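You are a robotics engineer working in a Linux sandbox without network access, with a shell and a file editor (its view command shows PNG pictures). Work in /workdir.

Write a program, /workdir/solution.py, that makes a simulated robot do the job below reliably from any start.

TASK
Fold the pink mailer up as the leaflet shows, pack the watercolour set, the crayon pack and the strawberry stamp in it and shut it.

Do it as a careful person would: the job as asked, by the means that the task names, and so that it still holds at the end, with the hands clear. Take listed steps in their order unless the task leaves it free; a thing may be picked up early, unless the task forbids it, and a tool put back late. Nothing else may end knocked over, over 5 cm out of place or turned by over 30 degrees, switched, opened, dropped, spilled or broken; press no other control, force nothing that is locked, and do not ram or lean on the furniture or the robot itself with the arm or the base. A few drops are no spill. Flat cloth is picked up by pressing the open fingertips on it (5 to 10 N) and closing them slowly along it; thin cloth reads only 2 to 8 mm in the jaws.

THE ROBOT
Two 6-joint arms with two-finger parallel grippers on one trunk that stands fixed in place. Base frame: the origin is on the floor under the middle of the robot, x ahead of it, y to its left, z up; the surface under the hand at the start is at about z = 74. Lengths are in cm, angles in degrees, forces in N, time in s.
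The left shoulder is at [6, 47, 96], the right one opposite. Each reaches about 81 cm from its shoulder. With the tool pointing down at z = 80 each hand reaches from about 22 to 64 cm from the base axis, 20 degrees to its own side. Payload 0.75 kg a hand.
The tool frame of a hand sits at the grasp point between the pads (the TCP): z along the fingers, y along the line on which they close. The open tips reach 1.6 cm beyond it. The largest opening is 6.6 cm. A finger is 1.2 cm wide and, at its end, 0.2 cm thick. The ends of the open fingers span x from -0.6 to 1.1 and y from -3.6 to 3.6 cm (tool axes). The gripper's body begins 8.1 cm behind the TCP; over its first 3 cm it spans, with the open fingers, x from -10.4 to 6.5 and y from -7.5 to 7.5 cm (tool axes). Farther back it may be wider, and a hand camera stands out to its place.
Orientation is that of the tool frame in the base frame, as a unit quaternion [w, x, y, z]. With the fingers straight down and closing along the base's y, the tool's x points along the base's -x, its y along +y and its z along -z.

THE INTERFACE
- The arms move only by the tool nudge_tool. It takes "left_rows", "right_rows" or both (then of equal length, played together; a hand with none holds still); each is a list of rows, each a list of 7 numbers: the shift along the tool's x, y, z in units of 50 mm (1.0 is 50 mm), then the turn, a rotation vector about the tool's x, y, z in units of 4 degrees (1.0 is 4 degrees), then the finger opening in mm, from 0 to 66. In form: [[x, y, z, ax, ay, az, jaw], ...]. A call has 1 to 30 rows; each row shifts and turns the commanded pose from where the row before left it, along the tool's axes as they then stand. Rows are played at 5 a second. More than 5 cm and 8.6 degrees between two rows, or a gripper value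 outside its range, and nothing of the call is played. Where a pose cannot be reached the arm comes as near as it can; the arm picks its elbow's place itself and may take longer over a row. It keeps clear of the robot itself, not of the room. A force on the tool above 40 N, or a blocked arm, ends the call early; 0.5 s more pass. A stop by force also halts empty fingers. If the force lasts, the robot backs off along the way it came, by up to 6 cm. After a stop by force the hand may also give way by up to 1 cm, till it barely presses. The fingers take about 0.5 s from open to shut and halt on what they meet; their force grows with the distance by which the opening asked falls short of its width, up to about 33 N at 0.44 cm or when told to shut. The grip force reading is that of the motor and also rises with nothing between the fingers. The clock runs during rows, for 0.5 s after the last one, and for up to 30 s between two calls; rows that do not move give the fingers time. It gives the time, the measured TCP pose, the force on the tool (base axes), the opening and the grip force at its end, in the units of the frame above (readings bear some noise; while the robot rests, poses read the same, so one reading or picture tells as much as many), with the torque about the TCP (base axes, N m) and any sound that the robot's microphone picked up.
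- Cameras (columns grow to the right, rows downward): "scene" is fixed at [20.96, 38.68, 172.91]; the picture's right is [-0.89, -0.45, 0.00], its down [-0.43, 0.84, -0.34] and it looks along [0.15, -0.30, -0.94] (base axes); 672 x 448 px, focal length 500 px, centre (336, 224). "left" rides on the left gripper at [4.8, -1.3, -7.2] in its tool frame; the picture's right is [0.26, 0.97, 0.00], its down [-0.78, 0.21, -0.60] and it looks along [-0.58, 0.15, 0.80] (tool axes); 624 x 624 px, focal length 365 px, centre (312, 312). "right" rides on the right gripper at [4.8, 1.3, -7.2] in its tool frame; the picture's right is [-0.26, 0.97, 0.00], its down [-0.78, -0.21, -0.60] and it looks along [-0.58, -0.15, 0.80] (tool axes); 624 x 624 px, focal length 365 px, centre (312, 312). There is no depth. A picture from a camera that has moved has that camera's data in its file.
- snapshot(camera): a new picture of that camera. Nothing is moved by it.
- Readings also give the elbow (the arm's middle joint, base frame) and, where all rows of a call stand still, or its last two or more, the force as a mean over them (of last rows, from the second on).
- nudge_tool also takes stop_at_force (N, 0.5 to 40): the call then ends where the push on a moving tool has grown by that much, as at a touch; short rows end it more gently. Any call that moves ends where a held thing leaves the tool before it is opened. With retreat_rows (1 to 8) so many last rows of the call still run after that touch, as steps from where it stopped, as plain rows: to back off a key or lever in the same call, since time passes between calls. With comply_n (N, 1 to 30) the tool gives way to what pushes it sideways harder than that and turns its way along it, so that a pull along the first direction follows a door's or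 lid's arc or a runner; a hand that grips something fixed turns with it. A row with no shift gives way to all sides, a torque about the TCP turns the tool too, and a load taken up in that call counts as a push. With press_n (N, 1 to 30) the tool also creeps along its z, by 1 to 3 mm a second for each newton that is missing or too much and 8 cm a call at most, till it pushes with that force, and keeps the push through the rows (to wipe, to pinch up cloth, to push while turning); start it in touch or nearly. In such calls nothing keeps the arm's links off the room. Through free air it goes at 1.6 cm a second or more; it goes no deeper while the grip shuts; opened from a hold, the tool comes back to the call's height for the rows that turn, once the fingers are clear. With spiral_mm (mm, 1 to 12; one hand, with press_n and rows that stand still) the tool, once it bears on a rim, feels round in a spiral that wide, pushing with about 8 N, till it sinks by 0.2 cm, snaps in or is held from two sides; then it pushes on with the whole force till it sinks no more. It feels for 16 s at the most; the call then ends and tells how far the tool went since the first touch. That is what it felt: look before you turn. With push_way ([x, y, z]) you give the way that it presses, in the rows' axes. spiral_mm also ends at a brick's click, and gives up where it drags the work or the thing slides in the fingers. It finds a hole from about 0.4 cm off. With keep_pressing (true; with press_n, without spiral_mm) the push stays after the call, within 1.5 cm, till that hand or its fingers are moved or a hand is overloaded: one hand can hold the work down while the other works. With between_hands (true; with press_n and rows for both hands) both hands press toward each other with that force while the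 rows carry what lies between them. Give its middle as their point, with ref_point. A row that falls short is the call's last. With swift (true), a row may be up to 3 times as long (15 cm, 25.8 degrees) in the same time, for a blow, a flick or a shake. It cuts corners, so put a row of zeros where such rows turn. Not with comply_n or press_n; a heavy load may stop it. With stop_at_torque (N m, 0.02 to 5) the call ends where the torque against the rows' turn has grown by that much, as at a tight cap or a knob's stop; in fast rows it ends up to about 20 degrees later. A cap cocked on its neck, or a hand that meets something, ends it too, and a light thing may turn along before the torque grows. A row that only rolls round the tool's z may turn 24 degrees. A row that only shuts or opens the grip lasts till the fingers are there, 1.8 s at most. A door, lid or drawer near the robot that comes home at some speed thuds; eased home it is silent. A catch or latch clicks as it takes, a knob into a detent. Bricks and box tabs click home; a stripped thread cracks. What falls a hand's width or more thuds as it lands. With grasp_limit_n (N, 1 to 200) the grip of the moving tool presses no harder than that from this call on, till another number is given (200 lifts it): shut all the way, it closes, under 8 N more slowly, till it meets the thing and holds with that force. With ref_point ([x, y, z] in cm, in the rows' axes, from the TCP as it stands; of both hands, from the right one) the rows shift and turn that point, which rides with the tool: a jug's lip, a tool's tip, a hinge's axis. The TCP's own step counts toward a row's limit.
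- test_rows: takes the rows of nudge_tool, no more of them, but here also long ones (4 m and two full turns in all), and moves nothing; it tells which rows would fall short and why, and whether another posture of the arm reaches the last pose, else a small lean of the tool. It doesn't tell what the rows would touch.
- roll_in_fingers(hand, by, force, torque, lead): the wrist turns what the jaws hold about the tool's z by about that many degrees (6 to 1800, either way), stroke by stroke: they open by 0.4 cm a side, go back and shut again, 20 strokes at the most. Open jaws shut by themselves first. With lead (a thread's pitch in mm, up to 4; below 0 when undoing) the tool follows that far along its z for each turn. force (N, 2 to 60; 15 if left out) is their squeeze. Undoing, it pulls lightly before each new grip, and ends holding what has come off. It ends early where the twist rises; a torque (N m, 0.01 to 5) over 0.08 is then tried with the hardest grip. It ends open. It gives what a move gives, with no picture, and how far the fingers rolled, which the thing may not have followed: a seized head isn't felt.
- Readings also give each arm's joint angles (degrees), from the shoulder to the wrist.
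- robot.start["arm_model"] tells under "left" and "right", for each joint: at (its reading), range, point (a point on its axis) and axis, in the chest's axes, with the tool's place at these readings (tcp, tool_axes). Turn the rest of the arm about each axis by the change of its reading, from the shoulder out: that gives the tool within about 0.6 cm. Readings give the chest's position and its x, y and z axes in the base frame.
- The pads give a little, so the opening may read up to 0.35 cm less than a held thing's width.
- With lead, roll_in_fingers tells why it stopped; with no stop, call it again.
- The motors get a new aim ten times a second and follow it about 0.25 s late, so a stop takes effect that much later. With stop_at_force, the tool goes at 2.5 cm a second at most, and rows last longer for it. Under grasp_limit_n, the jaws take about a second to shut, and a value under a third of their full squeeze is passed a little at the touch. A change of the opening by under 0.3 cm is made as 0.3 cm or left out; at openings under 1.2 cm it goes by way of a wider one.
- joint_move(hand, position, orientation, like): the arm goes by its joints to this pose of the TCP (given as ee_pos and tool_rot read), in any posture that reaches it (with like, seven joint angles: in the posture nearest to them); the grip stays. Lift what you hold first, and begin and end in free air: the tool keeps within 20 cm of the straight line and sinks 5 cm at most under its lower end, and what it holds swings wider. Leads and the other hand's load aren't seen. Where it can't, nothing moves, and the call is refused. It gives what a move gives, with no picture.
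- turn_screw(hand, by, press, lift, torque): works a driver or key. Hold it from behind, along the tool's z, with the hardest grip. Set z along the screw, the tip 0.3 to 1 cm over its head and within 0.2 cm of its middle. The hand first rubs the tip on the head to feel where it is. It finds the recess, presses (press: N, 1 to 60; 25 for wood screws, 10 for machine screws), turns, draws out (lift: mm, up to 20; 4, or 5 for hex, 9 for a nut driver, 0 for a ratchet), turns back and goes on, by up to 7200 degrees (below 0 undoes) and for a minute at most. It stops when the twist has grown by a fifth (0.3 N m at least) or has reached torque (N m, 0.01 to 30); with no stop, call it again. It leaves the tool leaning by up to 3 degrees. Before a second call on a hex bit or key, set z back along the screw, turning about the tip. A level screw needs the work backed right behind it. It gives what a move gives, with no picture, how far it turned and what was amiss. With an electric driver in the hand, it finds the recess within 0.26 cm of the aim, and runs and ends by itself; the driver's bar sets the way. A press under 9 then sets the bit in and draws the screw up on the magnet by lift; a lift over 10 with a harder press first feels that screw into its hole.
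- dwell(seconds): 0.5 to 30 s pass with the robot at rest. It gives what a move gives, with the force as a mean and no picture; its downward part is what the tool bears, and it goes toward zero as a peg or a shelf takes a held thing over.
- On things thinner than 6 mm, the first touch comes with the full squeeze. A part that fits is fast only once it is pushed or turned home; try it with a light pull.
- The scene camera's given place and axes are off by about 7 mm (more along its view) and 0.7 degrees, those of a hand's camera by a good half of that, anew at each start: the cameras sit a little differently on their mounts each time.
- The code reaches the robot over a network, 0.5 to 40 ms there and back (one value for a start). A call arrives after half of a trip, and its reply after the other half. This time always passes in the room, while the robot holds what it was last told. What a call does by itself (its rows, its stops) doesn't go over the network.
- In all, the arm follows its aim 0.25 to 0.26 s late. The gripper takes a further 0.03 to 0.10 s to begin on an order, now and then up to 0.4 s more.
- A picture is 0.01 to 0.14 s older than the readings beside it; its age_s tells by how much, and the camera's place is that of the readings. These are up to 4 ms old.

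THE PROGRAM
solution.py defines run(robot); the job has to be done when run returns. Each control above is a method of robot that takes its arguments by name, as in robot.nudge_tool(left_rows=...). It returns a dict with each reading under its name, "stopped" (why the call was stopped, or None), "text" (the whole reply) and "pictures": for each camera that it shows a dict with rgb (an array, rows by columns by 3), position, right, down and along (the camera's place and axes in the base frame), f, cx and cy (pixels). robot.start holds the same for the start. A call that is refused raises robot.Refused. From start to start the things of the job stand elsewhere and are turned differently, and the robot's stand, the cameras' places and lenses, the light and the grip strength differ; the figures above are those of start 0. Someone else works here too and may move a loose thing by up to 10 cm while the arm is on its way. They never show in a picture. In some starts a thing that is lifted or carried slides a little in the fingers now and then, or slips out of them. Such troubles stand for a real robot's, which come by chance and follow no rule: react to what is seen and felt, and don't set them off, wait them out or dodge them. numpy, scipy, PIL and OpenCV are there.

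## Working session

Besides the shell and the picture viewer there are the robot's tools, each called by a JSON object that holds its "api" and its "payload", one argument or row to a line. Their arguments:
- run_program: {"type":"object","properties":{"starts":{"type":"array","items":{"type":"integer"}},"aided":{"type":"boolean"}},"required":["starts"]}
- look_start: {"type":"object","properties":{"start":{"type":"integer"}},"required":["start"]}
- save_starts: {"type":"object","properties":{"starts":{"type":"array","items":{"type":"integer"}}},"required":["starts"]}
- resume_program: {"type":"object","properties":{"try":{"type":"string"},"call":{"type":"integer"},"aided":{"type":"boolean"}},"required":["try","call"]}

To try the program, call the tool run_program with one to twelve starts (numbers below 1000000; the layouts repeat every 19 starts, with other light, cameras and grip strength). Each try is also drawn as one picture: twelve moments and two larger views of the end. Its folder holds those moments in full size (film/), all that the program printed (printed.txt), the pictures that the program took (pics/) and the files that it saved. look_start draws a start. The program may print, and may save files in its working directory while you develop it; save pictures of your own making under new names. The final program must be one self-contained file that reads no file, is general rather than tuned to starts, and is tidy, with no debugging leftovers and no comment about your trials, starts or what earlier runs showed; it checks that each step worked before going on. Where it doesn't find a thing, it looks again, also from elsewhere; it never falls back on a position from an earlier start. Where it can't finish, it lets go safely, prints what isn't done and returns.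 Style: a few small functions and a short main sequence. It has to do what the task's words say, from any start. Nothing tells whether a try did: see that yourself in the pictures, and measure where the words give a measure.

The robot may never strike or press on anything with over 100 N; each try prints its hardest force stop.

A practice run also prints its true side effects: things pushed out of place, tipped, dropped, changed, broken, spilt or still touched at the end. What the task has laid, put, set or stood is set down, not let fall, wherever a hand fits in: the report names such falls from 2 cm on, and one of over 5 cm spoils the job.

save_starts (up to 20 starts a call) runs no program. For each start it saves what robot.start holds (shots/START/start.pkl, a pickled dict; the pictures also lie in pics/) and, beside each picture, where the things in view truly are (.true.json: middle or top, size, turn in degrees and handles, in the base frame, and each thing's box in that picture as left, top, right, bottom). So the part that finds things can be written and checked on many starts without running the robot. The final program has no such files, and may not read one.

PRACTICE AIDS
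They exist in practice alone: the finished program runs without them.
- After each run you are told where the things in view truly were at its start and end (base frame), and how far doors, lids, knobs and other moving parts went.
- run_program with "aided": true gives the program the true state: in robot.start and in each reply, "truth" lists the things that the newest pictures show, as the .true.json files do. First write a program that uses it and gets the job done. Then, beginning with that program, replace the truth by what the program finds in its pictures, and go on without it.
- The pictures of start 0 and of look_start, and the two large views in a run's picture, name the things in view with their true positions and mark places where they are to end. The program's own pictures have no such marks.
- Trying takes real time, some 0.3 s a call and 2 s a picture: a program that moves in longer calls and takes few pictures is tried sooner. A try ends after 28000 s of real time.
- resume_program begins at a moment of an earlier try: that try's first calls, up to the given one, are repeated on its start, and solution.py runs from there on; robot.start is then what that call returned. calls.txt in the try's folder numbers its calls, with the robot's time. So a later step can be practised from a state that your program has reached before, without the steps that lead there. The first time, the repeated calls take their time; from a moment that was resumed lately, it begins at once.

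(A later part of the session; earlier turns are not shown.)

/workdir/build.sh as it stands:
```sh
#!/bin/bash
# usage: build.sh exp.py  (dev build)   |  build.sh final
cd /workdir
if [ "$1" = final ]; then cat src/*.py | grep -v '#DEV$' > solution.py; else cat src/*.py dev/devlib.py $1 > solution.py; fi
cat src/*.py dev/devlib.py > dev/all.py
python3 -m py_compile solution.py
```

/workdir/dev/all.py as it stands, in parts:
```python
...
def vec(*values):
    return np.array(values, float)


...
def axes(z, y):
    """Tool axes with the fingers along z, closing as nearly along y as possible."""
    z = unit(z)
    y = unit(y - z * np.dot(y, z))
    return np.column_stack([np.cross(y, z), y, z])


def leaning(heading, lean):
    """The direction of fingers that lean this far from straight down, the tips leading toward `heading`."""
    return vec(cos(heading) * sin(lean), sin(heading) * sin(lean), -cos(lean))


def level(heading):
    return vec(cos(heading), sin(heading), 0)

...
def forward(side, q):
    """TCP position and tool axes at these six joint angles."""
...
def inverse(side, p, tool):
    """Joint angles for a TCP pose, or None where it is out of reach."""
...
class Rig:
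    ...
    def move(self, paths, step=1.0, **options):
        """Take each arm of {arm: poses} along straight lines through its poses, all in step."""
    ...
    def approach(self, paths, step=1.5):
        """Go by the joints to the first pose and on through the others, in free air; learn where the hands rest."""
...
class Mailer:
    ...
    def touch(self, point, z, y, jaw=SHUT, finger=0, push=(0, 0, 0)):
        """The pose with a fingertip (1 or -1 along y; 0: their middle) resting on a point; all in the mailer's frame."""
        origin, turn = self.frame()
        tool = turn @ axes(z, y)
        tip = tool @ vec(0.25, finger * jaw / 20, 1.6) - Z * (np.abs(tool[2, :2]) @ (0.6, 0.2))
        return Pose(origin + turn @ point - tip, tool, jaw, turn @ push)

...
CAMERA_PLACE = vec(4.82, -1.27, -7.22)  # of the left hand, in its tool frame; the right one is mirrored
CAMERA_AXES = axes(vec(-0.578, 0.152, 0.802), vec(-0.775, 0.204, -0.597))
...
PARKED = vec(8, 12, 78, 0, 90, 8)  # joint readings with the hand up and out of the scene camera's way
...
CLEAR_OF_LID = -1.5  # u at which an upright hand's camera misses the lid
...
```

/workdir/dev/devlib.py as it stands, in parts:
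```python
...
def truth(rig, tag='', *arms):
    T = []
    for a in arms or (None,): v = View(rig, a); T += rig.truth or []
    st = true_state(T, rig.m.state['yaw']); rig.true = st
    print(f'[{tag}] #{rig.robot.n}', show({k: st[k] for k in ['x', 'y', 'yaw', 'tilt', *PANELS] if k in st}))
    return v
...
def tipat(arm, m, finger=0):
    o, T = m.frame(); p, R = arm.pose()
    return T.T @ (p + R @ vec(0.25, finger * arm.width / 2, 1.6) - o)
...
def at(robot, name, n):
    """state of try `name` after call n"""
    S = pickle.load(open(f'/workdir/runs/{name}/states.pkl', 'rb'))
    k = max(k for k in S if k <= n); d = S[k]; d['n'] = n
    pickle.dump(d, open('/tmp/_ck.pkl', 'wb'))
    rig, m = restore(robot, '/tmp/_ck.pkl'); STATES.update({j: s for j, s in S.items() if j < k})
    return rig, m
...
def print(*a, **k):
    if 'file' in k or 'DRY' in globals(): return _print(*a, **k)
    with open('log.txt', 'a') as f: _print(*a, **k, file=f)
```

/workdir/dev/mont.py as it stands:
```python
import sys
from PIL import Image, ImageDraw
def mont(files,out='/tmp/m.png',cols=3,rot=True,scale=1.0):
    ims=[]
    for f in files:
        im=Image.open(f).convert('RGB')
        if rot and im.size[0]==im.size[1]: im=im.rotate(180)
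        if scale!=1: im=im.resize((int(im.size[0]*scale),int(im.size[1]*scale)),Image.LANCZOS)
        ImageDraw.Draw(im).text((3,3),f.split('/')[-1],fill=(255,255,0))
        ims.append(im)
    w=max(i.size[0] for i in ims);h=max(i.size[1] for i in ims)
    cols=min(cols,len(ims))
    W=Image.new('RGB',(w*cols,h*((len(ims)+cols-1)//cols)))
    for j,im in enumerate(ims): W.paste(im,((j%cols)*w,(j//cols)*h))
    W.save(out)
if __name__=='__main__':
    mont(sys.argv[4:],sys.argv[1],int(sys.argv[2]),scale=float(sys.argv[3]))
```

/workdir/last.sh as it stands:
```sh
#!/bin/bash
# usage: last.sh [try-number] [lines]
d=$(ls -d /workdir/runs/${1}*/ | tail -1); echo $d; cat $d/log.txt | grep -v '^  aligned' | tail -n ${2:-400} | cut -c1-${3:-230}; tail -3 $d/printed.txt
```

```bash
cd /workdir; for s in 18 13; do cat runs/073_start$s/log.txt | grep -v aligned| cut -c1-200; done
```

```text
calib 2502 0.1 0.99 tips [ 0.2  0.3  1.8 -0.3 -0.8 -0.9 -0.4 -0.8] [37.36  9.5  36.55]
 offsets [ 1.   0.5 -0.3 -2.8  0.7  3.2] [ 0.9  0.6 -0.7 -2.2  0.5  0.4]
== 0 start_back_wall from call 36
  (slid) l miss [-0.4 -0.1 -0.1] 2deg F [12.  5.  8.] w 1.06 r miss [-0.2  0.9 -0.1] 1deg F [ -4. -11.  10.] w 1.15
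MOVED [30.3  9.  12. ] [28.5 12.5 -6. ]
[look] #45 x=30.7 y=8.7 yaw=12 n=258 e=0.04 | true x=31.0 y=8.6 yaw=12
  (slid) l miss [ 0.2  0.1 -0.1] 1deg F [-6.  0. 18.] w 1.18 r miss [-0.1  0.2 -0.2] 1deg F [ -6. -14.  13.] w 1.15
[look] #54 x=29.1 y=12.1 yaw=-4 n=249 e=0.05 | true x=29.4 y=11.9 yaw=-3
[lifted] #61 x=29.5 y=12.0 yaw=-4 Lw=42
  () l miss [ 0.2 -0.2 -0. ] 1deg F [ 1.  9. -4.] w 6.61 r miss [-0.1 -0.1 -0.2] 1deg F [ 5.  0. 19.] w 1.96
[look] #67 x=29.3 y=12.1 yaw=-4 Lw=22 n=249 e=0.07 | true x=29.5 y=12.0 yaw=-4 Lw=21
[lifted] #75 x=29.5 y=12.0 yaw=-4 Lw=87
  () l miss [-0.  -0.1  0.1] 0deg F [-17.  12.   3.] w 6.61 r miss [-0.3 -0.  -0.3] 1deg F [16. 13. 19.] w 1.96
[look] #81 x=29.3 y=12.1 yaw=-4 Lw=47 n=259 e=0.04 | true x=29.5 y=12.0 yaw=-4 Lw=48
[pinched] #89 x=29.5 y=11.9 yaw=-4 Lw=48
  () l miss [ 0.5 -0.   0.1] 1deg F [-6.  3.  4.] w 0.2 r miss [-0.  -0.1 -0.2] 1deg F [ 3.  7. 19.] w 1.96
[swung] #92 x=29.4 y=11.9 yaw=-4 back=90 lid=23
  () l miss [0.3 0.2 0.2] 1deg F [ 9.  5. -6.] w 0.2 r miss [-0.1 -0.1 -0.2] 1deg F [ 2.  4. 19.] w 1.96
[look] #99 x=29.2 y=12.1 yaw=-4 back=49 Lw=17 n=198 e=0.14 | true x=29.4 y=11.9 yaw=-4 back=45 lid=7 Lw=17
== 1 stand_walls from call 99
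  (slid) l miss [ 0.1 -0.1 -0.2] 0deg F [-4. -3. 17.] w 1.18 r miss [-0.1  0.2 -0.2] 1deg F [-14.  -3.  17.] w 1.15
[look] #108 x=40.5 y=12.6 yaw=-1 back=45 Lw=16 n=260 e=0.09 | true x=40.7 y=12.5 yaw=-1 back=40 lid=7 Lw=17
[look] #109 x=40.5 y=12.6 yaw=-1 back=45 Lw=16 n=261 e=0.08 | true x=40.7 y=12.5 yaw=-1 back=40 lid=7 Lw=17
[lifted] #116 x=40.9 y=12.4 yaw=-1 front=35 back=40 lid=7
  () l miss [-0.4 -0.1 -0.6] 1deg F [-14.   2.  -6.] w 6.61 r miss [ 0.  -0.2 -0.2] 0deg F [ 3.  1. 19.] w 1.96
[look] #122 x=40.6 y=12.4 yaw=-1 front=15 back=45 Lw=15 n=238 e=0.07 | true x=40.8 y=12.3 yaw=-1 front=17 back=40 lid=7 Lw=17
[lifted] #130 x=41.3 y=12.2 yaw=-3 front=143 back=40 lid=7 Lfe=-15 Rfe=-15
  () l miss [-0.6 -0.3  0. ] 1deg F [-19.  11.  13.] w 6.61 r miss [-0.  -0.1 -0.2] 1deg F [-2.  0. 20.] w 1.99
[over] #132 x=41.3 y=12.2 yaw=-3 front=145 back=40 lid=7 Lfe=-24 Rfe=-24
  () l miss [-0.5 -0.3 -0.2] 1deg F [-12.   6.  10.] w 6.61 r miss [-0.  -0.1 -0.2] 1deg F [-2.  1. 19.] w 1.99
[look] #137 x=41.1 y=12.4 yaw=-3 front=88 back=45 Lw=15 n=325 e=0.07 | true x=41.3 y=12.2 yaw=-3 front=85 back=40 lid=7 Lfe=-9 Lw=17
[pinched] #144 x=41.3 y=12.2 yaw=-3 front=85 back=41 lid=6 Lw=16 Rfe=-9
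  () l miss [ 0.1  0.  -0. ] 0deg F [-12.   2.   5.] w 0.2 r miss [-0.1 -0.1 -0.3] 1deg F [ 1.  2. 20.] w 1.96
[swung] #147 x=41.3 y=12.2 yaw=-3 front=85 back=135 lid=21 Lfe=-9
  () l miss [0.2 0.1 0. ] 0deg F [5. 2. 5.] w 0.2 r miss [-0.1 -0.1 -0.2] 1deg F [ 1.  2. 20.] w 1.96
[look] #156 x=41.1 y=12.4 yaw=-3 front=87 back=82 Lw=4 n=362 e=0.08 | true x=41.3 y=12.2 yaw=-3 front=85 back=78 lid=7 Lfe=-9 Lw=3
== 2 fold_ears from call 156
[ear] #164 x=41.3 y=12.1 yaw=-3 front=77 back=72 Lfe=141 Rfe=-9
  () l miss [-0.1  0.2 -0.4] 0deg F [10. -2. -8.] w 6.58 r miss [-0.1 -0.2 -0.3] 1deg F [ 6.  8. 19.] w 5.18
[after] #166 x=41.3 y=12.1 yaw=-3 front=77 back=72 lid=7 Lw=5 Rfe=-9
[ear] #171 x=41.2 y=12.1 yaw=-3 front=77 back=68 lid=7 Lfe=138 Lbe=140 Lw=5 Rfe=-9
  () l miss [ 0.2 -0.1  0. ] 0deg F [-7.  4.  5.] w 6.58 r miss [-0.1 -0.2 -0.2] 1deg F [ 3.  5. 19.] w 5.18
[after] #173 x=41.2 y=12.1 yaw=-3 front=73 back=68 Lfe=82 Lbe=81 Rfe=-9
[look] #177 x=39.9 y=12.4 yaw=-6 front=86 back=78 Lfe=82 Lbe=81 Lw=-5 n=272 e=0.96 | true x=41.2 y=12.0 yaw=-3 front=73 back=68 lid=7 Lfe=82 Lbe=81 Lw=5
[ear] #185 x=41.2 y=12.1 yaw=-3 front=77 back=68 lid=7 Lfe=82 Lbe=81 Rfe=156
  () l miss [-0.1 -0.  -0.2] 1deg F [ 2. -1. 23.] w 5.18 r miss [ 0.3 -0.  -0.2] 0deg F [-5. -8.  4.] w 6.55
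[after] #187 x=41.2 y=12.1 yaw=-3 front=76 back=68 lid=7 Lfe=82 Lbe=81 Rfe=90
[ear] #192 x=41.2 y=12.1 yaw=-3 front=70 back=63 lid=7 Lfe=82 Lbe=81 Rfe=149
  () l miss [-0.1 -0.  -0.2] 1deg F [ 2. -2. 23.] w 5.18 r miss [ 0.1  0.2 -0.2] 0deg F [-6. -8.  5.] w 6.55
[after] #194 x=41.2 y=12.1 yaw=-3 front=68 back=63 lid=7 Lfe=82 Lbe=81 Rfe=90
[look] #198 x=40.8 y=12.2 yaw=-3 front=72 back=78 Lfe=82 Lbe=81 Lw=-12 Rfe=82 Rbe=82 n=170 e=0.56 | true x=41.2 y=12.1 yaw=-3 front=68 back=63 lid=7 Lfe=82 Lbe=81 Lw=5
== 3 fold_right_side from call 198
  (slid) l miss [ 0.   0.2 -0.1] 1deg F [4. 9. 7.] w 1.15 r miss [-0.   0.1 -0.1] 1deg F [ -2. -10.  10.] w 1.12
[look] #207 x=36.1 y=11.4 yaw=-4 front=71 back=69 Lfe=83 Lbe=78 Lw=-3 Rfe=83 Rbe=82 n=262 e=0.25 | true x=36.3 y=11.2 yaw=-4 front=68 back=63 lid=7 Lfe=81 Lbe=80 Lw=5
  (slid) l miss [-0.1 -0.  -0.1] 1deg F [ 6. -7.  9.] w 1.18 r miss [-0.  -0.2 -0.1] 1deg F [ 0. -7.  7.] w 1.12
[look] #216 x=35.1 y=11.6 yaw=-5 front=71 back=68 Lfe=84 Lbe=75 Rfe=84 Rbe=82 n=247 e=0.11 | true x=35.3 y=11.4 yaw=-6 front=68 back=64 lid=7 Lfe=81 Lbe=80 Lw=5
[lifted] #224 x=35.4 y=11.6 yaw=-5 front=68 back=64 lid=7 Lfe=81 Lbe=80 Rfe=90 Rt=15 Ri=42
  () l miss [-0.1  0.2 -0.1] 1deg F [ 2.  2. 20.] w 1.96 r miss [ 0.   0.5 -0.2] 0deg F [ -8. -16.   3.] w 6.61
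[pried] #227 x=35.4 y=11.6 yaw=-5 front=68 back=64 lid=7 Lfe=81 Lbe=80 Lw=5 Rfe=90 Ri=21
[under] #232 x=35.4 y=11.6 yaw=-5 front=68 back=64 lid=7 Lfe=81 Lbe=80 Lw=5 Rfe=90 Ri=21
  () r miss [ 0.1 -0.1 -0.1] 1deg F [-6. -7.  5.] w 6.58
STOP stopped in row 28 (right hand): the force on the tool passed its limit at 42 N (the readin
FAILED Trouble('stopped in row 28 (right hand): the force on the tool passed its limit at 42 N (the readings are from after the stop); the commanded pose is now the measured one') ['steps:1413', 'fold
[failed] #236 x=35.8 y=12.9 yaw=-4 tilt=26 front=66 back=61 lid=8 Lfe=81 Lbe=80 Lw=5 Lo=26 Rfe=90 Ri=21
calib 1971 0.93 0.92 tips [-1.2  0.1 -0.6 -0.6  0.9 -0.2  1.5  0.3] [28.87  3.53 21.49]
 offsets [ 0.   0.5 -0.7  1.  -1.2 -4.6] [-0.2  1.1 -1.  -1.9  1.3  2.1]
== 0 start_back_wall from call 36
  (slid) l miss [ 0.2  0.1 -0. ] 1deg F [-1. -2. 15.] w 1.13 r miss [ 0.2 -0.  -0.3] 1deg F [ 1. -6. 11.] w 1.19
[look] #45 x=28.9 y=11.2 yaw=-1 n=215 e=0.06 | true x=28.5 y=11.3 yaw=0
  (slid) l miss [-0.  -0.1 -0.1] 1deg F [-15.  -0.  20.] w 1.13 r miss [-0.2  0.2 -0.4] 1deg F [-7. -7. 10.] w 1.15
[look] #54 x=29.0 y=12.5 yaw=-5 n=217 e=0.06 | true x=28.6 y=12.7 yaw=-5
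[lifted] #61 x=28.8 y=12.8 yaw=-6 Lw=48
  () l miss [ 0.3 -0.7  0.5] 1deg F [ 0.  8. -4.] w 6.61 r miss [-0.2 -0.4 -0.5] 1deg F [ 6.  2. 16.] w 1.98
[look] #67 x=29.3 y=12.7 yaw=-7 Lw=19 n=218 e=0.06 | true x=28.8 y=12.8 yaw=-6 Lw=22
[lifted] #75 x=28.7 y=12.7 yaw=-6 Lw=90
  () l miss [ 0.  -0.3  0.2] 0deg F [-16.  12.   1.] w 6.61 r miss [-0.2 -0.1 -0.5] 1deg F [ 8.  8. 17.] w 1.98
[look] #81 x=29.2 y=12.5 yaw=-7 Lw=51 n=218 e=0.06 | true x=28.7 y=12.7 yaw=-6 Lw=48
[pinched] #89 x=28.7 y=12.5 yaw=-7 Lw=52
  () l miss [0.5 0.1 0.4] 1deg F [-15.   4.   4.] w 0.2 r miss [ 0.  -0.2 -0.3] 1deg F [ 4.  7. 18.] w 1.98
[swung] #92 x=28.6 y=12.5 yaw=-7 back=95 lid=15
  () l miss [0.5 0.3 0.5] 1deg F [ 8.  5. -5.] w 0.22 r miss [-0.  -0.3 -0.4] 1deg F [ 2.  5. 18.] w 1.98
[look] #99 x=29.2 y=12.3 yaw=-7 back=47 Lw=26 n=164 e=0.11 | true x=28.7 y=12.5 yaw=-7 back=47 Lw=16
== 1 stand_walls from call 99
  (slid) l miss [ 0.1 -0.1 -0.1] 1deg F [-9. -2. 17.] w 1.15 r miss [-0.1  0.2 -0.4] 1deg F [-14.  -2.  16.] w 1.13
[look] #108 x=40.5 y=12.8 yaw=-1 back=43 Lw=24 n=233 e=0.10 | true x=40.0 y=13.1 yaw=0 back=43 Lw=16
[look] #109 x=40.5 y=12.8 yaw=-1 back=43 Lw=23 n=232 e=0.08 | true x=40.0 y=13.1 yaw=0 back=43 Lw=16
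[lifted] #116 x=40.1 y=12.9 yaw=0 front=39 back=43
  () l miss [-0.  -0.  -0.2] 1deg F [-11.   2.  -7.] w 6.61 r miss [-0.1 -0.2 -0.4] 1deg F [-6. -9. 22.] w 1.98
[look] #122 x=40.6 y=12.6 yaw=-1 front=16 back=43 Lw=23 n=234 e=0.08 | true x=40.2 y=12.9 yaw=0 front=19 back=43 Lw=16
[lifted] #130 x=40.4 y=12.7 yaw=-2 front=143 back=43 Lfe=-16 Rfe=-16
  () l miss [-0.6 -0.1 -0.1] 1deg F [-19.  13.  14.] w 6.61 r miss [-0.  -0.3 -0.5] 1deg F [13. 13. 15.] w 1.91
[over] #132 x=40.5 y=12.7 yaw=-2 front=146 back=43 Lfe=-25 Rfe=-25
  () l miss [-0.4 -0.1 -0.2] 1deg F [-12.   8.   9.] w 6.61 r miss [ 0.  -0.4 -0.5] 1deg F [ 8.  9. 16.] w 1.91
[look] #137 x=41.2 y=12.2 yaw=-3 front=83 back=45 Lw=23 n=308 e=0.86 | true x=40.4 y=12.6 yaw=-2 front=85 back=43 Lfe=-10 Lw=16
[pinched] #144 x=40.4 y=12.6 yaw=-2 front=85 back=44 Lw=23 Rfe=-10
  () l miss [-0.  -0.1 -0.2] 0deg F [-15.   1.   5.] w 0.2 r miss [-0.2 -0.2 -0.5] 1deg F [-2. -2. 22.] w 1.98
[swung] #147 x=40.5 y=12.6 yaw=-2 front=85 back=138 lid=17 Lfe=-10 Lbe=-3 Rfe=-10 Ro=-4
  () l miss [ 0.1 -0.1  0.1] 0deg F [ 8. -4.  3.] w 0.2 r miss [-0.2 -0.1 -0.4] 1deg F [-2. -2. 22.] w 1.98
[look] #156 x=41.3 y=12.3 yaw=-3 front=83 back=82 Lw=8 n=354 e=0.85 | true x=40.6 y=12.6 yaw=-2 front=85 back=79 lid=3 Lfe=-10 Lw=4
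== 2 fold_ears from call 156
[ear] #164 x=40.5 y=12.5 yaw=-2 front=76 back=71 Lfe=140 Rfe=-10
  () l miss [-0.2  0.1 -0.3] 1deg F [11. -2. -7.] w 6.59 r miss [-0.1 -0.1 -0.5] 1deg F [ 3.  6. 19.] w 5.18
[after] #166 x=40.5 y=12.5 yaw=-2 front=76 back=71 lid=3 Lw=7 Rfe=-10
[ear] #171 x=40.5 y=12.5 yaw=-2 front=76 back=70 lid=3 Lfe=136 Lbe=143 Lw=7 Rfe=-10
  () l miss [ 0.2 -0.  -0.1] 1deg F [-6.  4.  5.] w 6.59 r miss [-0.1 -0.1 -0.5] 1deg F [ 2.  4. 20.] w 5.18
[after] #173 x=40.5 y=12.5 yaw=-2 front=75 back=70 Lfe=81 Lbe=83 Rfe=-10
[look] #177 x=40.2 y=12.3 yaw=-4 front=82 back=71 Lfe=82 Lbe=82 Lw=7 n=342 e=0.20 | true x=40.5 y=12.5 yaw=-2 front=75 back=70 lid=3 Lfe=81 Lbe=82 Lw=7
[ear] #185 x=40.5 y=12.5 yaw=-2 front=77 back=70 lid=3 Lfe=81 Lbe=82 Rfe=151
  () l miss [-0.1  0.1 -0.2] 1deg F [ 5. -4. 19.] w 5.17 r miss [ 0.1 -0.   0.1] 0deg F [-5. -9.  5.] w 6.59
[after] #187 x=40.5 y=12.5 yaw=-2 front=76 back=70 lid=3 Lfe=81 Lbe=82 Rfe=87
[ear] #192 x=40.5 y=12.6 yaw=-2 front=74 back=72 lid=3 Lfe=80 Lbe=82 Rfe=144 Rbe=134
  () l miss [-0.1  0.1 -0.2] 1deg F [ 4. -4. 20.] w 5.17 r miss [ 0.1 -0.  -0.1] 0deg F [-6. -8.  5.] w 6.57
[after] #194 x=40.5 y=12.6 yaw=-2 front=70 back=72 lid=3 Lfe=80 Lbe=82 Rfe=87 Rbe=77
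[look] #198 x=40.8 y=12.2 yaw=-3 front=73 back=74 Lfe=82 Lbe=83 Lw=7 Rfe=82 Rbe=82 n=247 e=0.14 | true x=40.5 y=12.6 yaw=-2 front=70 back=72 lid=3 Lfe=80 Lbe=82 Lw=7
== 3 fold_right_side from call 198
  (slid) l miss [ 0.1  0.2 -0. ] 1deg F [11.  4.  3.] w 1.19 r miss [ 0.1  0.2 -0.3] 1deg F [ -6. -15.  14.] w 1.24
[look] #207 x=35.9 y=11.3 yaw=-5 front=72 back=74 Lfe=83 Lbe=83 Lw=7 Rfe=82 Rbe=82 n=251 e=0.06 | true x=35.5 y=11.6 yaw=-4 front=71 back=72 lid=3 Lfe=80 Lbe=82 Lw=7
  (slid) l miss [-0.2 -0.1 -0. ] 1deg F [-12.  -4.  18.] w 1.21 r miss [-0.1 -0.  -0.4] 1deg F [7. 4. 1.] w 1.22
[look] #216 x=35.1 y=11.7 yaw=-6 front=72 back=74 Lfe=83 Lbe=83 Lw=7 Rfe=82 Rbe=82 n=252 e=0.06 | true x=34.7 y=12.1 yaw=-5 front=71 back=72 lid=3 Lfe=80 Lbe=82 Lw=7
[lifted] #224 x=34.9 y=12.2 yaw=-5 front=71 back=72 lid=3 Lfe=80 Lbe=82 Rfe=87 Rbe=76 Ro=3 Rt=14 Ri=39
  () l miss [-0.   0.2 -0. ] 1deg F [ 2.  2. 19.] w 2.0 r miss [ 0.1  0.4 -0.3] 0deg F [ -8. -16.   2.] w 6.61
[pried] #227 x=34.9 y=12.2 yaw=-5 front=71 back=72 lid=3 Lfe=80 Lbe=82 Lw=7 Rfe=87 Ri=19
[under] #232 x=34.9 y=12.2 yaw=-5 front=70 back=72 lid=3 Lfe=80 Lbe=82 Lw=7 Rfe=87 Rbe=76 Ri=19
  () r miss [ 0.  -0.1 -0.1] 0deg F [-6. -7.  7.] w 6.61
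[lifted] #236 x=34.9 y=12.5 yaw=-5 tilt=12 front=70 back=71 lid=3 Lfe=80 Lbe=82 Lw=7 Lo=12 Rfe=87 Rbe=82 Ro=72 Ri=19
  () r miss [-0.1 -0.1 -0.1] 0deg F [ -6. -11.   3.] w 6.61
[stands] #238 x=34.8 y=12.2 yaw=-5 front=70 back=72 lid=3 Lfe=80 Lbe=82 Lw=7 Ro=36 Ri=19
STOP stopped in row 11 (right hand): the force on the tool passed its limit at 40 N (the readin
FAILED Trouble('stopped in row 11 (right hand): the force on the tool passed its limit at 40 N (the readings are from after the stop); the commanded pose is now the measured one') ['steps:1413', 'fold
[failed] #251 x=35.1 y=12.5 yaw=-5 front=88 back=87 lid=3 Lfe=82 Lbe=84 Lw=6 Lo=3 Rfe=96 Ro=90 Rt=5 Ri=14
```

```bash
cd /workdir; ls runs/073_start13/pics | tail -12 | grep png; ls runs/073_start13/film; tail -14 runs/073_start13/calls.txt | cut -c1-150; python3 dev/mont.py /tmp/m.png 2 1.0 runs/073_start13/film/$(ls runs/073_start13/film | tail -1) $(ls runs/073_start13/pics/*.png | tail -3)
```

```text
269_right.png
270_scene.png
273_right.png
274_scene.png
276_scene.png
290_scene.png
00_0s.png
01_47s.png
02_96s.png
03_150s.png
04_225s.png
05_292s.png
06_403s.png
07_469s.png
08_564s.png
09_655s.png
10_703s.png
11_748s.png
238 707.7 s snapshot
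239 712.5 s nudge_tool
240 717.3 s nudge_tool
241 723.4 s nudge_tool
242 725.2 s nudge_tool
243 727.9 s nudge_tool
244 734.5 s nudge_tool
245 735.3 s nudge_tool
246 736.9 s nudge_tool
247 743.5 s nudge_tool
248 746.2 s nudge_tool
249 746.9 s joint_move
250 747.6 s joint_move
251 747.6 s snapshot
```

View /workdir/runs/073_start13/film.png

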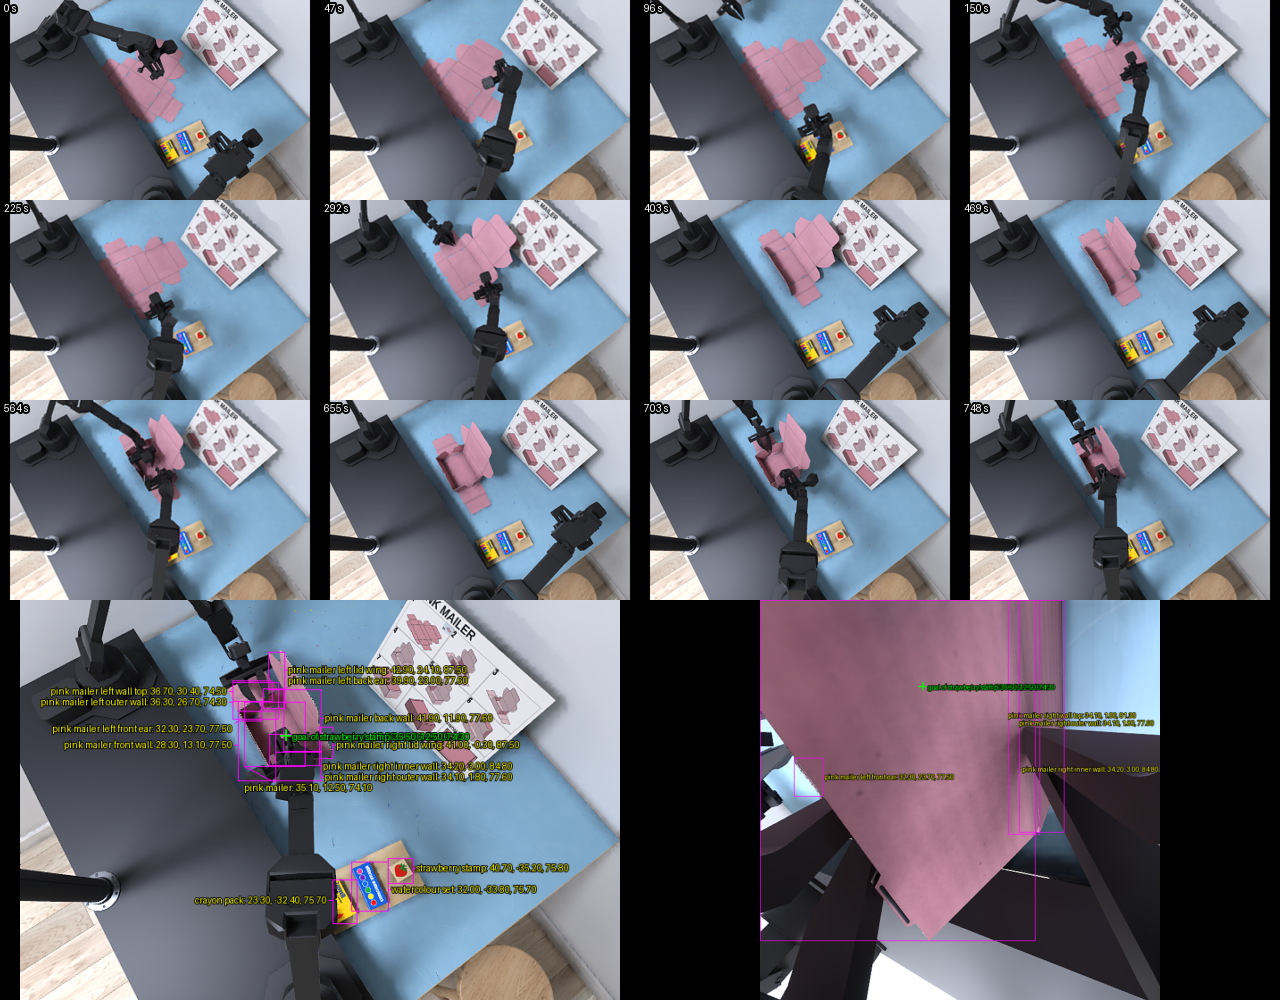

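```bash
cd /workdir; cat > dev/e34.py <<'E'
def run(robot):
    rig, m = at(robot, '073_start13', 244)
    arm = rig.right; s = -1
    print(tipat(arm, m, s), tipat(rig.left, m))
    def poses(*path): return [m.touch((CLEAR_OF_LID, v * s, w), leaning(-90 * s, lean), -Y, jaw, s) for v, w, lean, jaw in path]
    truth(rig, 'before', arm, None)
    rig.approach({arm: poses((24, 15, 18, 66), (24, 15, 18, 66))}); truth(rig, 'above', arm)
    for p in ((22, 8, 20, 66), (19.5, 8.5, 21, 66), (17, 9, 22, 66), (13, 10.2, 26, 66)):
        rig.move({arm: poses(p)}, 0.5); truth(rig, str(p), arm); print(tipat(arm, m, s))
E
./build.sh dev/e34.py
```

```text
(no output)
```

{"api": "resume_program", "payload": {
  "try": "073_start13",
  "call": 244,
  "aided": true
}}

```text
start 13: the program crashed; ended at 738 s after 5 calls; force stops 0; side effects: prize left front ear is still touched; prize left back ear is still touched; picture: runs/074_start13/film.png
truly, at the start (base frame, cm): pink mailer middle [28.5, 3.7, 74.1], turned -68.0 degrees; watercolour set middle [32.0, -33.8, 75.7], turned -101.0 degrees; pink mailer inside top [28.8, 3.8, 74.3], turned -68.0 degrees; crayon pack middle [23.3, -32.4, 75.7], turned -96.0 degrees; strawberry stamp middle [40.7, -35.2, 75.8], turned -94.0 degrees; pink mailer back wall middle [37.8, 7.5, 74.1], turned to -0.0 degrees (shut 90.0, open 0.0); pink mailer right back ear middle [42.8, -5.1, 74.1], turned to 0.0 degrees (shut 90.0, open 0.0); pink mailer right outer wall middle [33.9, -9.5, 74.1], turned to 0.0 degrees (shut 90.0, open 0.0); pink mailer right wall top middle [35.3, -13.0, 74.1], turned to 0.0 degrees (shut 90.0, open 0.0); pink mailer front wall middle [19.2, -0.1, 74.1], turned to 0.0 degrees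 (shut 90.0, open 0.0); pink mailer right inner wall middle [36.7, -16.4, 74.1], turned to 0.0 degrees (shut 90.0, open 0.0); pink mailer right front ear middle [24.4, -12.6, 74.1], turned to -0.0 degrees (shut 90.0, open 0.0); pink mailer lid middle [46.9, 11.2, 74.1], turned to 0.0 degrees (shut 90.0, open 0.0); pink mailer right lid wing middle [51.7, -0.1, 74.1], turned to 0.0 degrees (shut 90.0, open 0.0); prize board middle [32.0, -33.8, 74.4], turned -99.0 degrees; pink mailer left back ear middle [32.5, 19.9, 74.1], turned to 0.0 degrees (shut 90.0, open 0.0)
truly, at the end (base frame, cm): pink mailer middle [34.9, 12.2, 74.1], turned -95.0 degrees; watercolour set middle [32.0, -33.8, 75.7], turned -101.0 degrees; pink mailer inside top [35.3, 12.2, 74.3], turned -95.0 degrees; crayon pack middle [23.3, -32.4, 75.7], turned -96.0 degrees; strawberry stamp middle [40.7, -35.2, 75.8], turned -94.0 degrees; pink mailer left back ear middle [39.7, 22.7, 77.6], turned to 81.7 degrees (shut 90.0, open 0.0); pink mailer left front ear middle [32.0, 23.5, 77.6], turned to 79.8 degrees (shut 90.0, open 0.0); pink mailer left outer wall middle [36.2, 26.4, 74.3], turned to 2.4 degrees (shut 90.0, open 0.0); pink mailer left lid wing middle [42.8, 23.8, 87.5], turned to 6.3 degrees (shut 90.0, open 0.0); pink mailer left wall top middle [36.5, 30.1, 74.5], turned to 0.5 degrees (shut 90.0, open 0.0); pink mailer right inner wall middle [33.0, -7.5, 80.0], turned to 18.9 degrees (shut 90.0, open 0.0); pink mailer front wall middle [28.1, 12.8, 77.5], turned to 87.2 degrees (shut 90.0, open 0.0); pink mailer back wall middle [41.7, 11.6, 77.6], turned to 86.2 degrees (shut 90.0, open 0.0); pink mailer left inner wall middle [36.8, 33.8, 74.6], turned to -0.0 degrees (shut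 90.0, open 0.0); pink mailer lid middle [42.0, 11.6, 87.4], turned to 3.2 degrees (shut 90.0, open 0.0); pink mailer right wall top middle [33.3, -4.9, 77.4], turned to 1.1 degrees (shut 90.0, open 0.0)
truly, parts that move: pink mailer back wall turns from 90 (shut) to 0 (open) degrees: -0 at the start, -0 to 87 on the way, 86.2 at the end; pink mailer right back ear turns from 90 (shut) to 0 (open) degrees: 0 at the start, -6.8 to 133.6 on the way, 76.7 at the end; pink mailer right outer wall turns from 90 (shut) to 0 (open) degrees: 0 at the start, -3.5 to 71.5 on the way, 35.5 at the end; pink mailer right wall top turns from 90 (shut) to 0 (open) degrees: 0 at the start, -0.9 to 14.5 on the way, 1.1 at the end; pink mailer front wall turns from 90 (shut) to 0 (open) degrees: 0 at the start, 0 to 145.6 on the way, 87.2 at the end; pink mailer right inner wall turns from 90 (shut) to 0 (open) degrees: 0 at the start, 0 to 39.9 on the way, 18.9 at the end; pink mailer right front ear turns from 90 (shut) to 0 (open) degrees: -0 at the start, -25 to 150.8 on the way, 86.9 at the end; pink mailer lid turns from 90 (shut) to 0 (open) degrees: 0 at the start, -0.1 to 14.9 on the way, 3.2 at the end
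Traceback (most recent call last):
  File "solution.py", line 1429, in run
    rig.approach({arm: poses((24, 15, 18, 66), (24, 15, 18, 66))}); truth(rig, 'above', arm)
    ~~~~~~~~~~~~^^^^^^^^^^^^^^^^^^^^^^^^^^^^^^^^^^^^^^^^^^^^^^^^^^
  File "solution.py", line 280, in approach
    self.play({arm: arm.sweep(arm.reach(*poses[0][:2]), poses[0].jaw) for arm, poses in paths.items()})
    ~~~~~~~~~^^^^^^^^^^^^^^^^^^^^^^^^^^^^^^^^^^^^^^^^^^^^^^^^^^^^^^^^^^^^^^^^^^^^^^^^^^^^^^^^^^^^^^^^^^
  File "solution.py", line 1383, in _play2
    _save(self); r = _play(self, tracks, **o); _save(self); return r
                     ~~~~~^^^^^^^^^^^^^^^^^^^
  File "solution.py", line 254, in play
    raise Trouble(stop)
<run_path>.Trouble: a hand fell short
```

```bash
cd /workdir; ./last.sh; python3 dev/mont.py /tmp/m.png 3 0.6 runs/074_start13/pics/*_right.png
```

```text
/workdir/runs/074_start13/
[ -1.37 -28.04  14.29] [0.25 8.66 6.34]
[before] #246 x=34.9 y=12.2 yaw=-5 front=88 back=87 lid=3 Lfe=80 Lbe=82 Lw=6 Ro=26 Ri=19
STOP a hand fell short
  File "solution.py", line 254, in play
    raise Trouble(stop)
<run_path>.Trouble: a hand fell short
```

View /tmp/m.png

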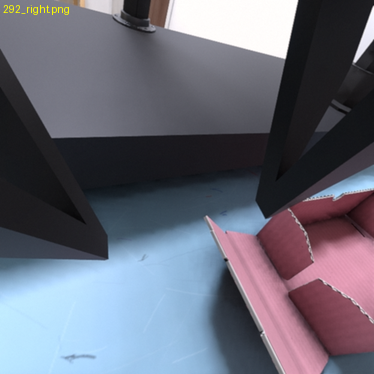

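```bash
cd /workdir; python3 - <<'E'
import sys; sys.path.insert(0,'/workdir/dev')
from search import *
print(forward(1,PARKED)[0])
for p in ((40,40,102),(38,41,102),(42,41,101)):
  for h in (-90,-97):
    for lean in (20,28):
        tool=axes(leaning(h,lean),level(h+90)); q=inverse(1,vec(*p),tool)
        cam=vec(*p)+tool@CAMERA_PLACE; a=tool@CAMERA_AXES[:,2]
        t=[(tool@CAMERA_AXES).T@(vec(*x)-cam) for x in ((41,12,77),(32,0,77),(48,12,98))]
        print(p,h,lean,q.round(0),cam.round(0),[(x[:2]/x[2]*365+312).round() for x in t])
E
```

```text
(no output)
```

```bash
cd /workdir; cat > /tmp/a.py <<'E'
import sys; sys.path.insert(0,'/workdir/dev')
from search import *
print=_print = __builtins__.print
print(forward(1,PARKED)[0])
for p in ((40,40,102),(38,41,102),(42,41,101)):
  for h in (-90,-97):
    for lean in (20,28):
        tool=axes(leaning(h,lean),level(h+90)); q=inverse(1,vec(*p),tool)
        cam=vec(*p)+tool@CAMERA_PLACE; a=tool@CAMERA_AXES[:,2]
        t=[(tool@CAMERA_AXES).T@(vec(*x)-cam) for x in ((41,12,77),(32,0,77),(48,12,98))]
        print(p,h,lean,q.round(0),cam.round(0),[(x[:2]/x[2]*365+312).round() for x in t])
E
echo "print = _print" >> dev/search.py; python3 /tmp/a.py
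```

```text
[ 47.66  41.15 104.13]
(40, 40, 102) -90 20 [  0.  -3. 103.  20.  80. -93.] [ 39.  47. 107.] [array([284., 263.]), array([210., 301.]), array([326., 444.])]
(40, 40, 102) -90 28 [  -4.   -2.  105.   28.   81. -100.] [ 39.  48. 106.] [array([293., 221.]), array([219., 257.]), array([331., 403.])]
(40, 40, 102) -97 20 [   0.   -1.  101.   20.   83. -100.] [ 40.  47. 107.] [array([311., 268.]), array([243., 310.]), array([364., 446.])]
(40, 40, 102) -97 28 [  -4.   -0.  102.   28.   84. -105.] [ 40.  48. 106.] [array([320., 226.]), array([252., 267.]), array([367., 406.])]
(38, 41, 102) -90 20 [ -1.  -6. 107.  20.  80. -95.] [ 37.  48. 107.] [array([298., 272.]), array([223., 307.]), array([343., 449.])]
(38, 41, 102) -90 28 [  -6.   -6.  109.   28.   81. -101.] [ 37.  49. 106.] [array([307., 230.]), array([232., 264.]), array([347., 408.])]
(38, 41, 102) -97 20 [  -1.   -5.  106.   20.   83. -102.] [ 38.  48. 107.] [array([325., 275.]), array([256., 315.]), array([382., 451.])]
(38, 41, 102) -97 28 [  -6.   -4.  106.   27.   84. -107.] [ 38.  49. 106.] [array([335., 234.]), array([265., 273.]), array([384., 411.])]
(42, 41, 101) -90 20 [ -1.   1. 100.  20.  79. -95.] [ 41.  48. 106.] [array([266., 271.]), array([195., 307.]), array([303., 454.])]
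(42, 41, 101) -90 28 [  -5.    2.  102.   28.   80. -101.] [ 41.  49. 105.] [array([274., 229.]), array([204., 263.]), array([309., 411.])]
(42, 41, 101) -97 20 [  -1.    3.   99.   20.   82. -102.] [ 42.  48. 106.] [array([293., 277.]), array([229., 317.]), array([341., 457.])]
(42, 41, 101) -97 28 [  -5.    4.   99.   27.   84. -107.] [ 42.  49. 105.] [array([303., 235.]), array([238., 274.]), array([344., 415.])]
```

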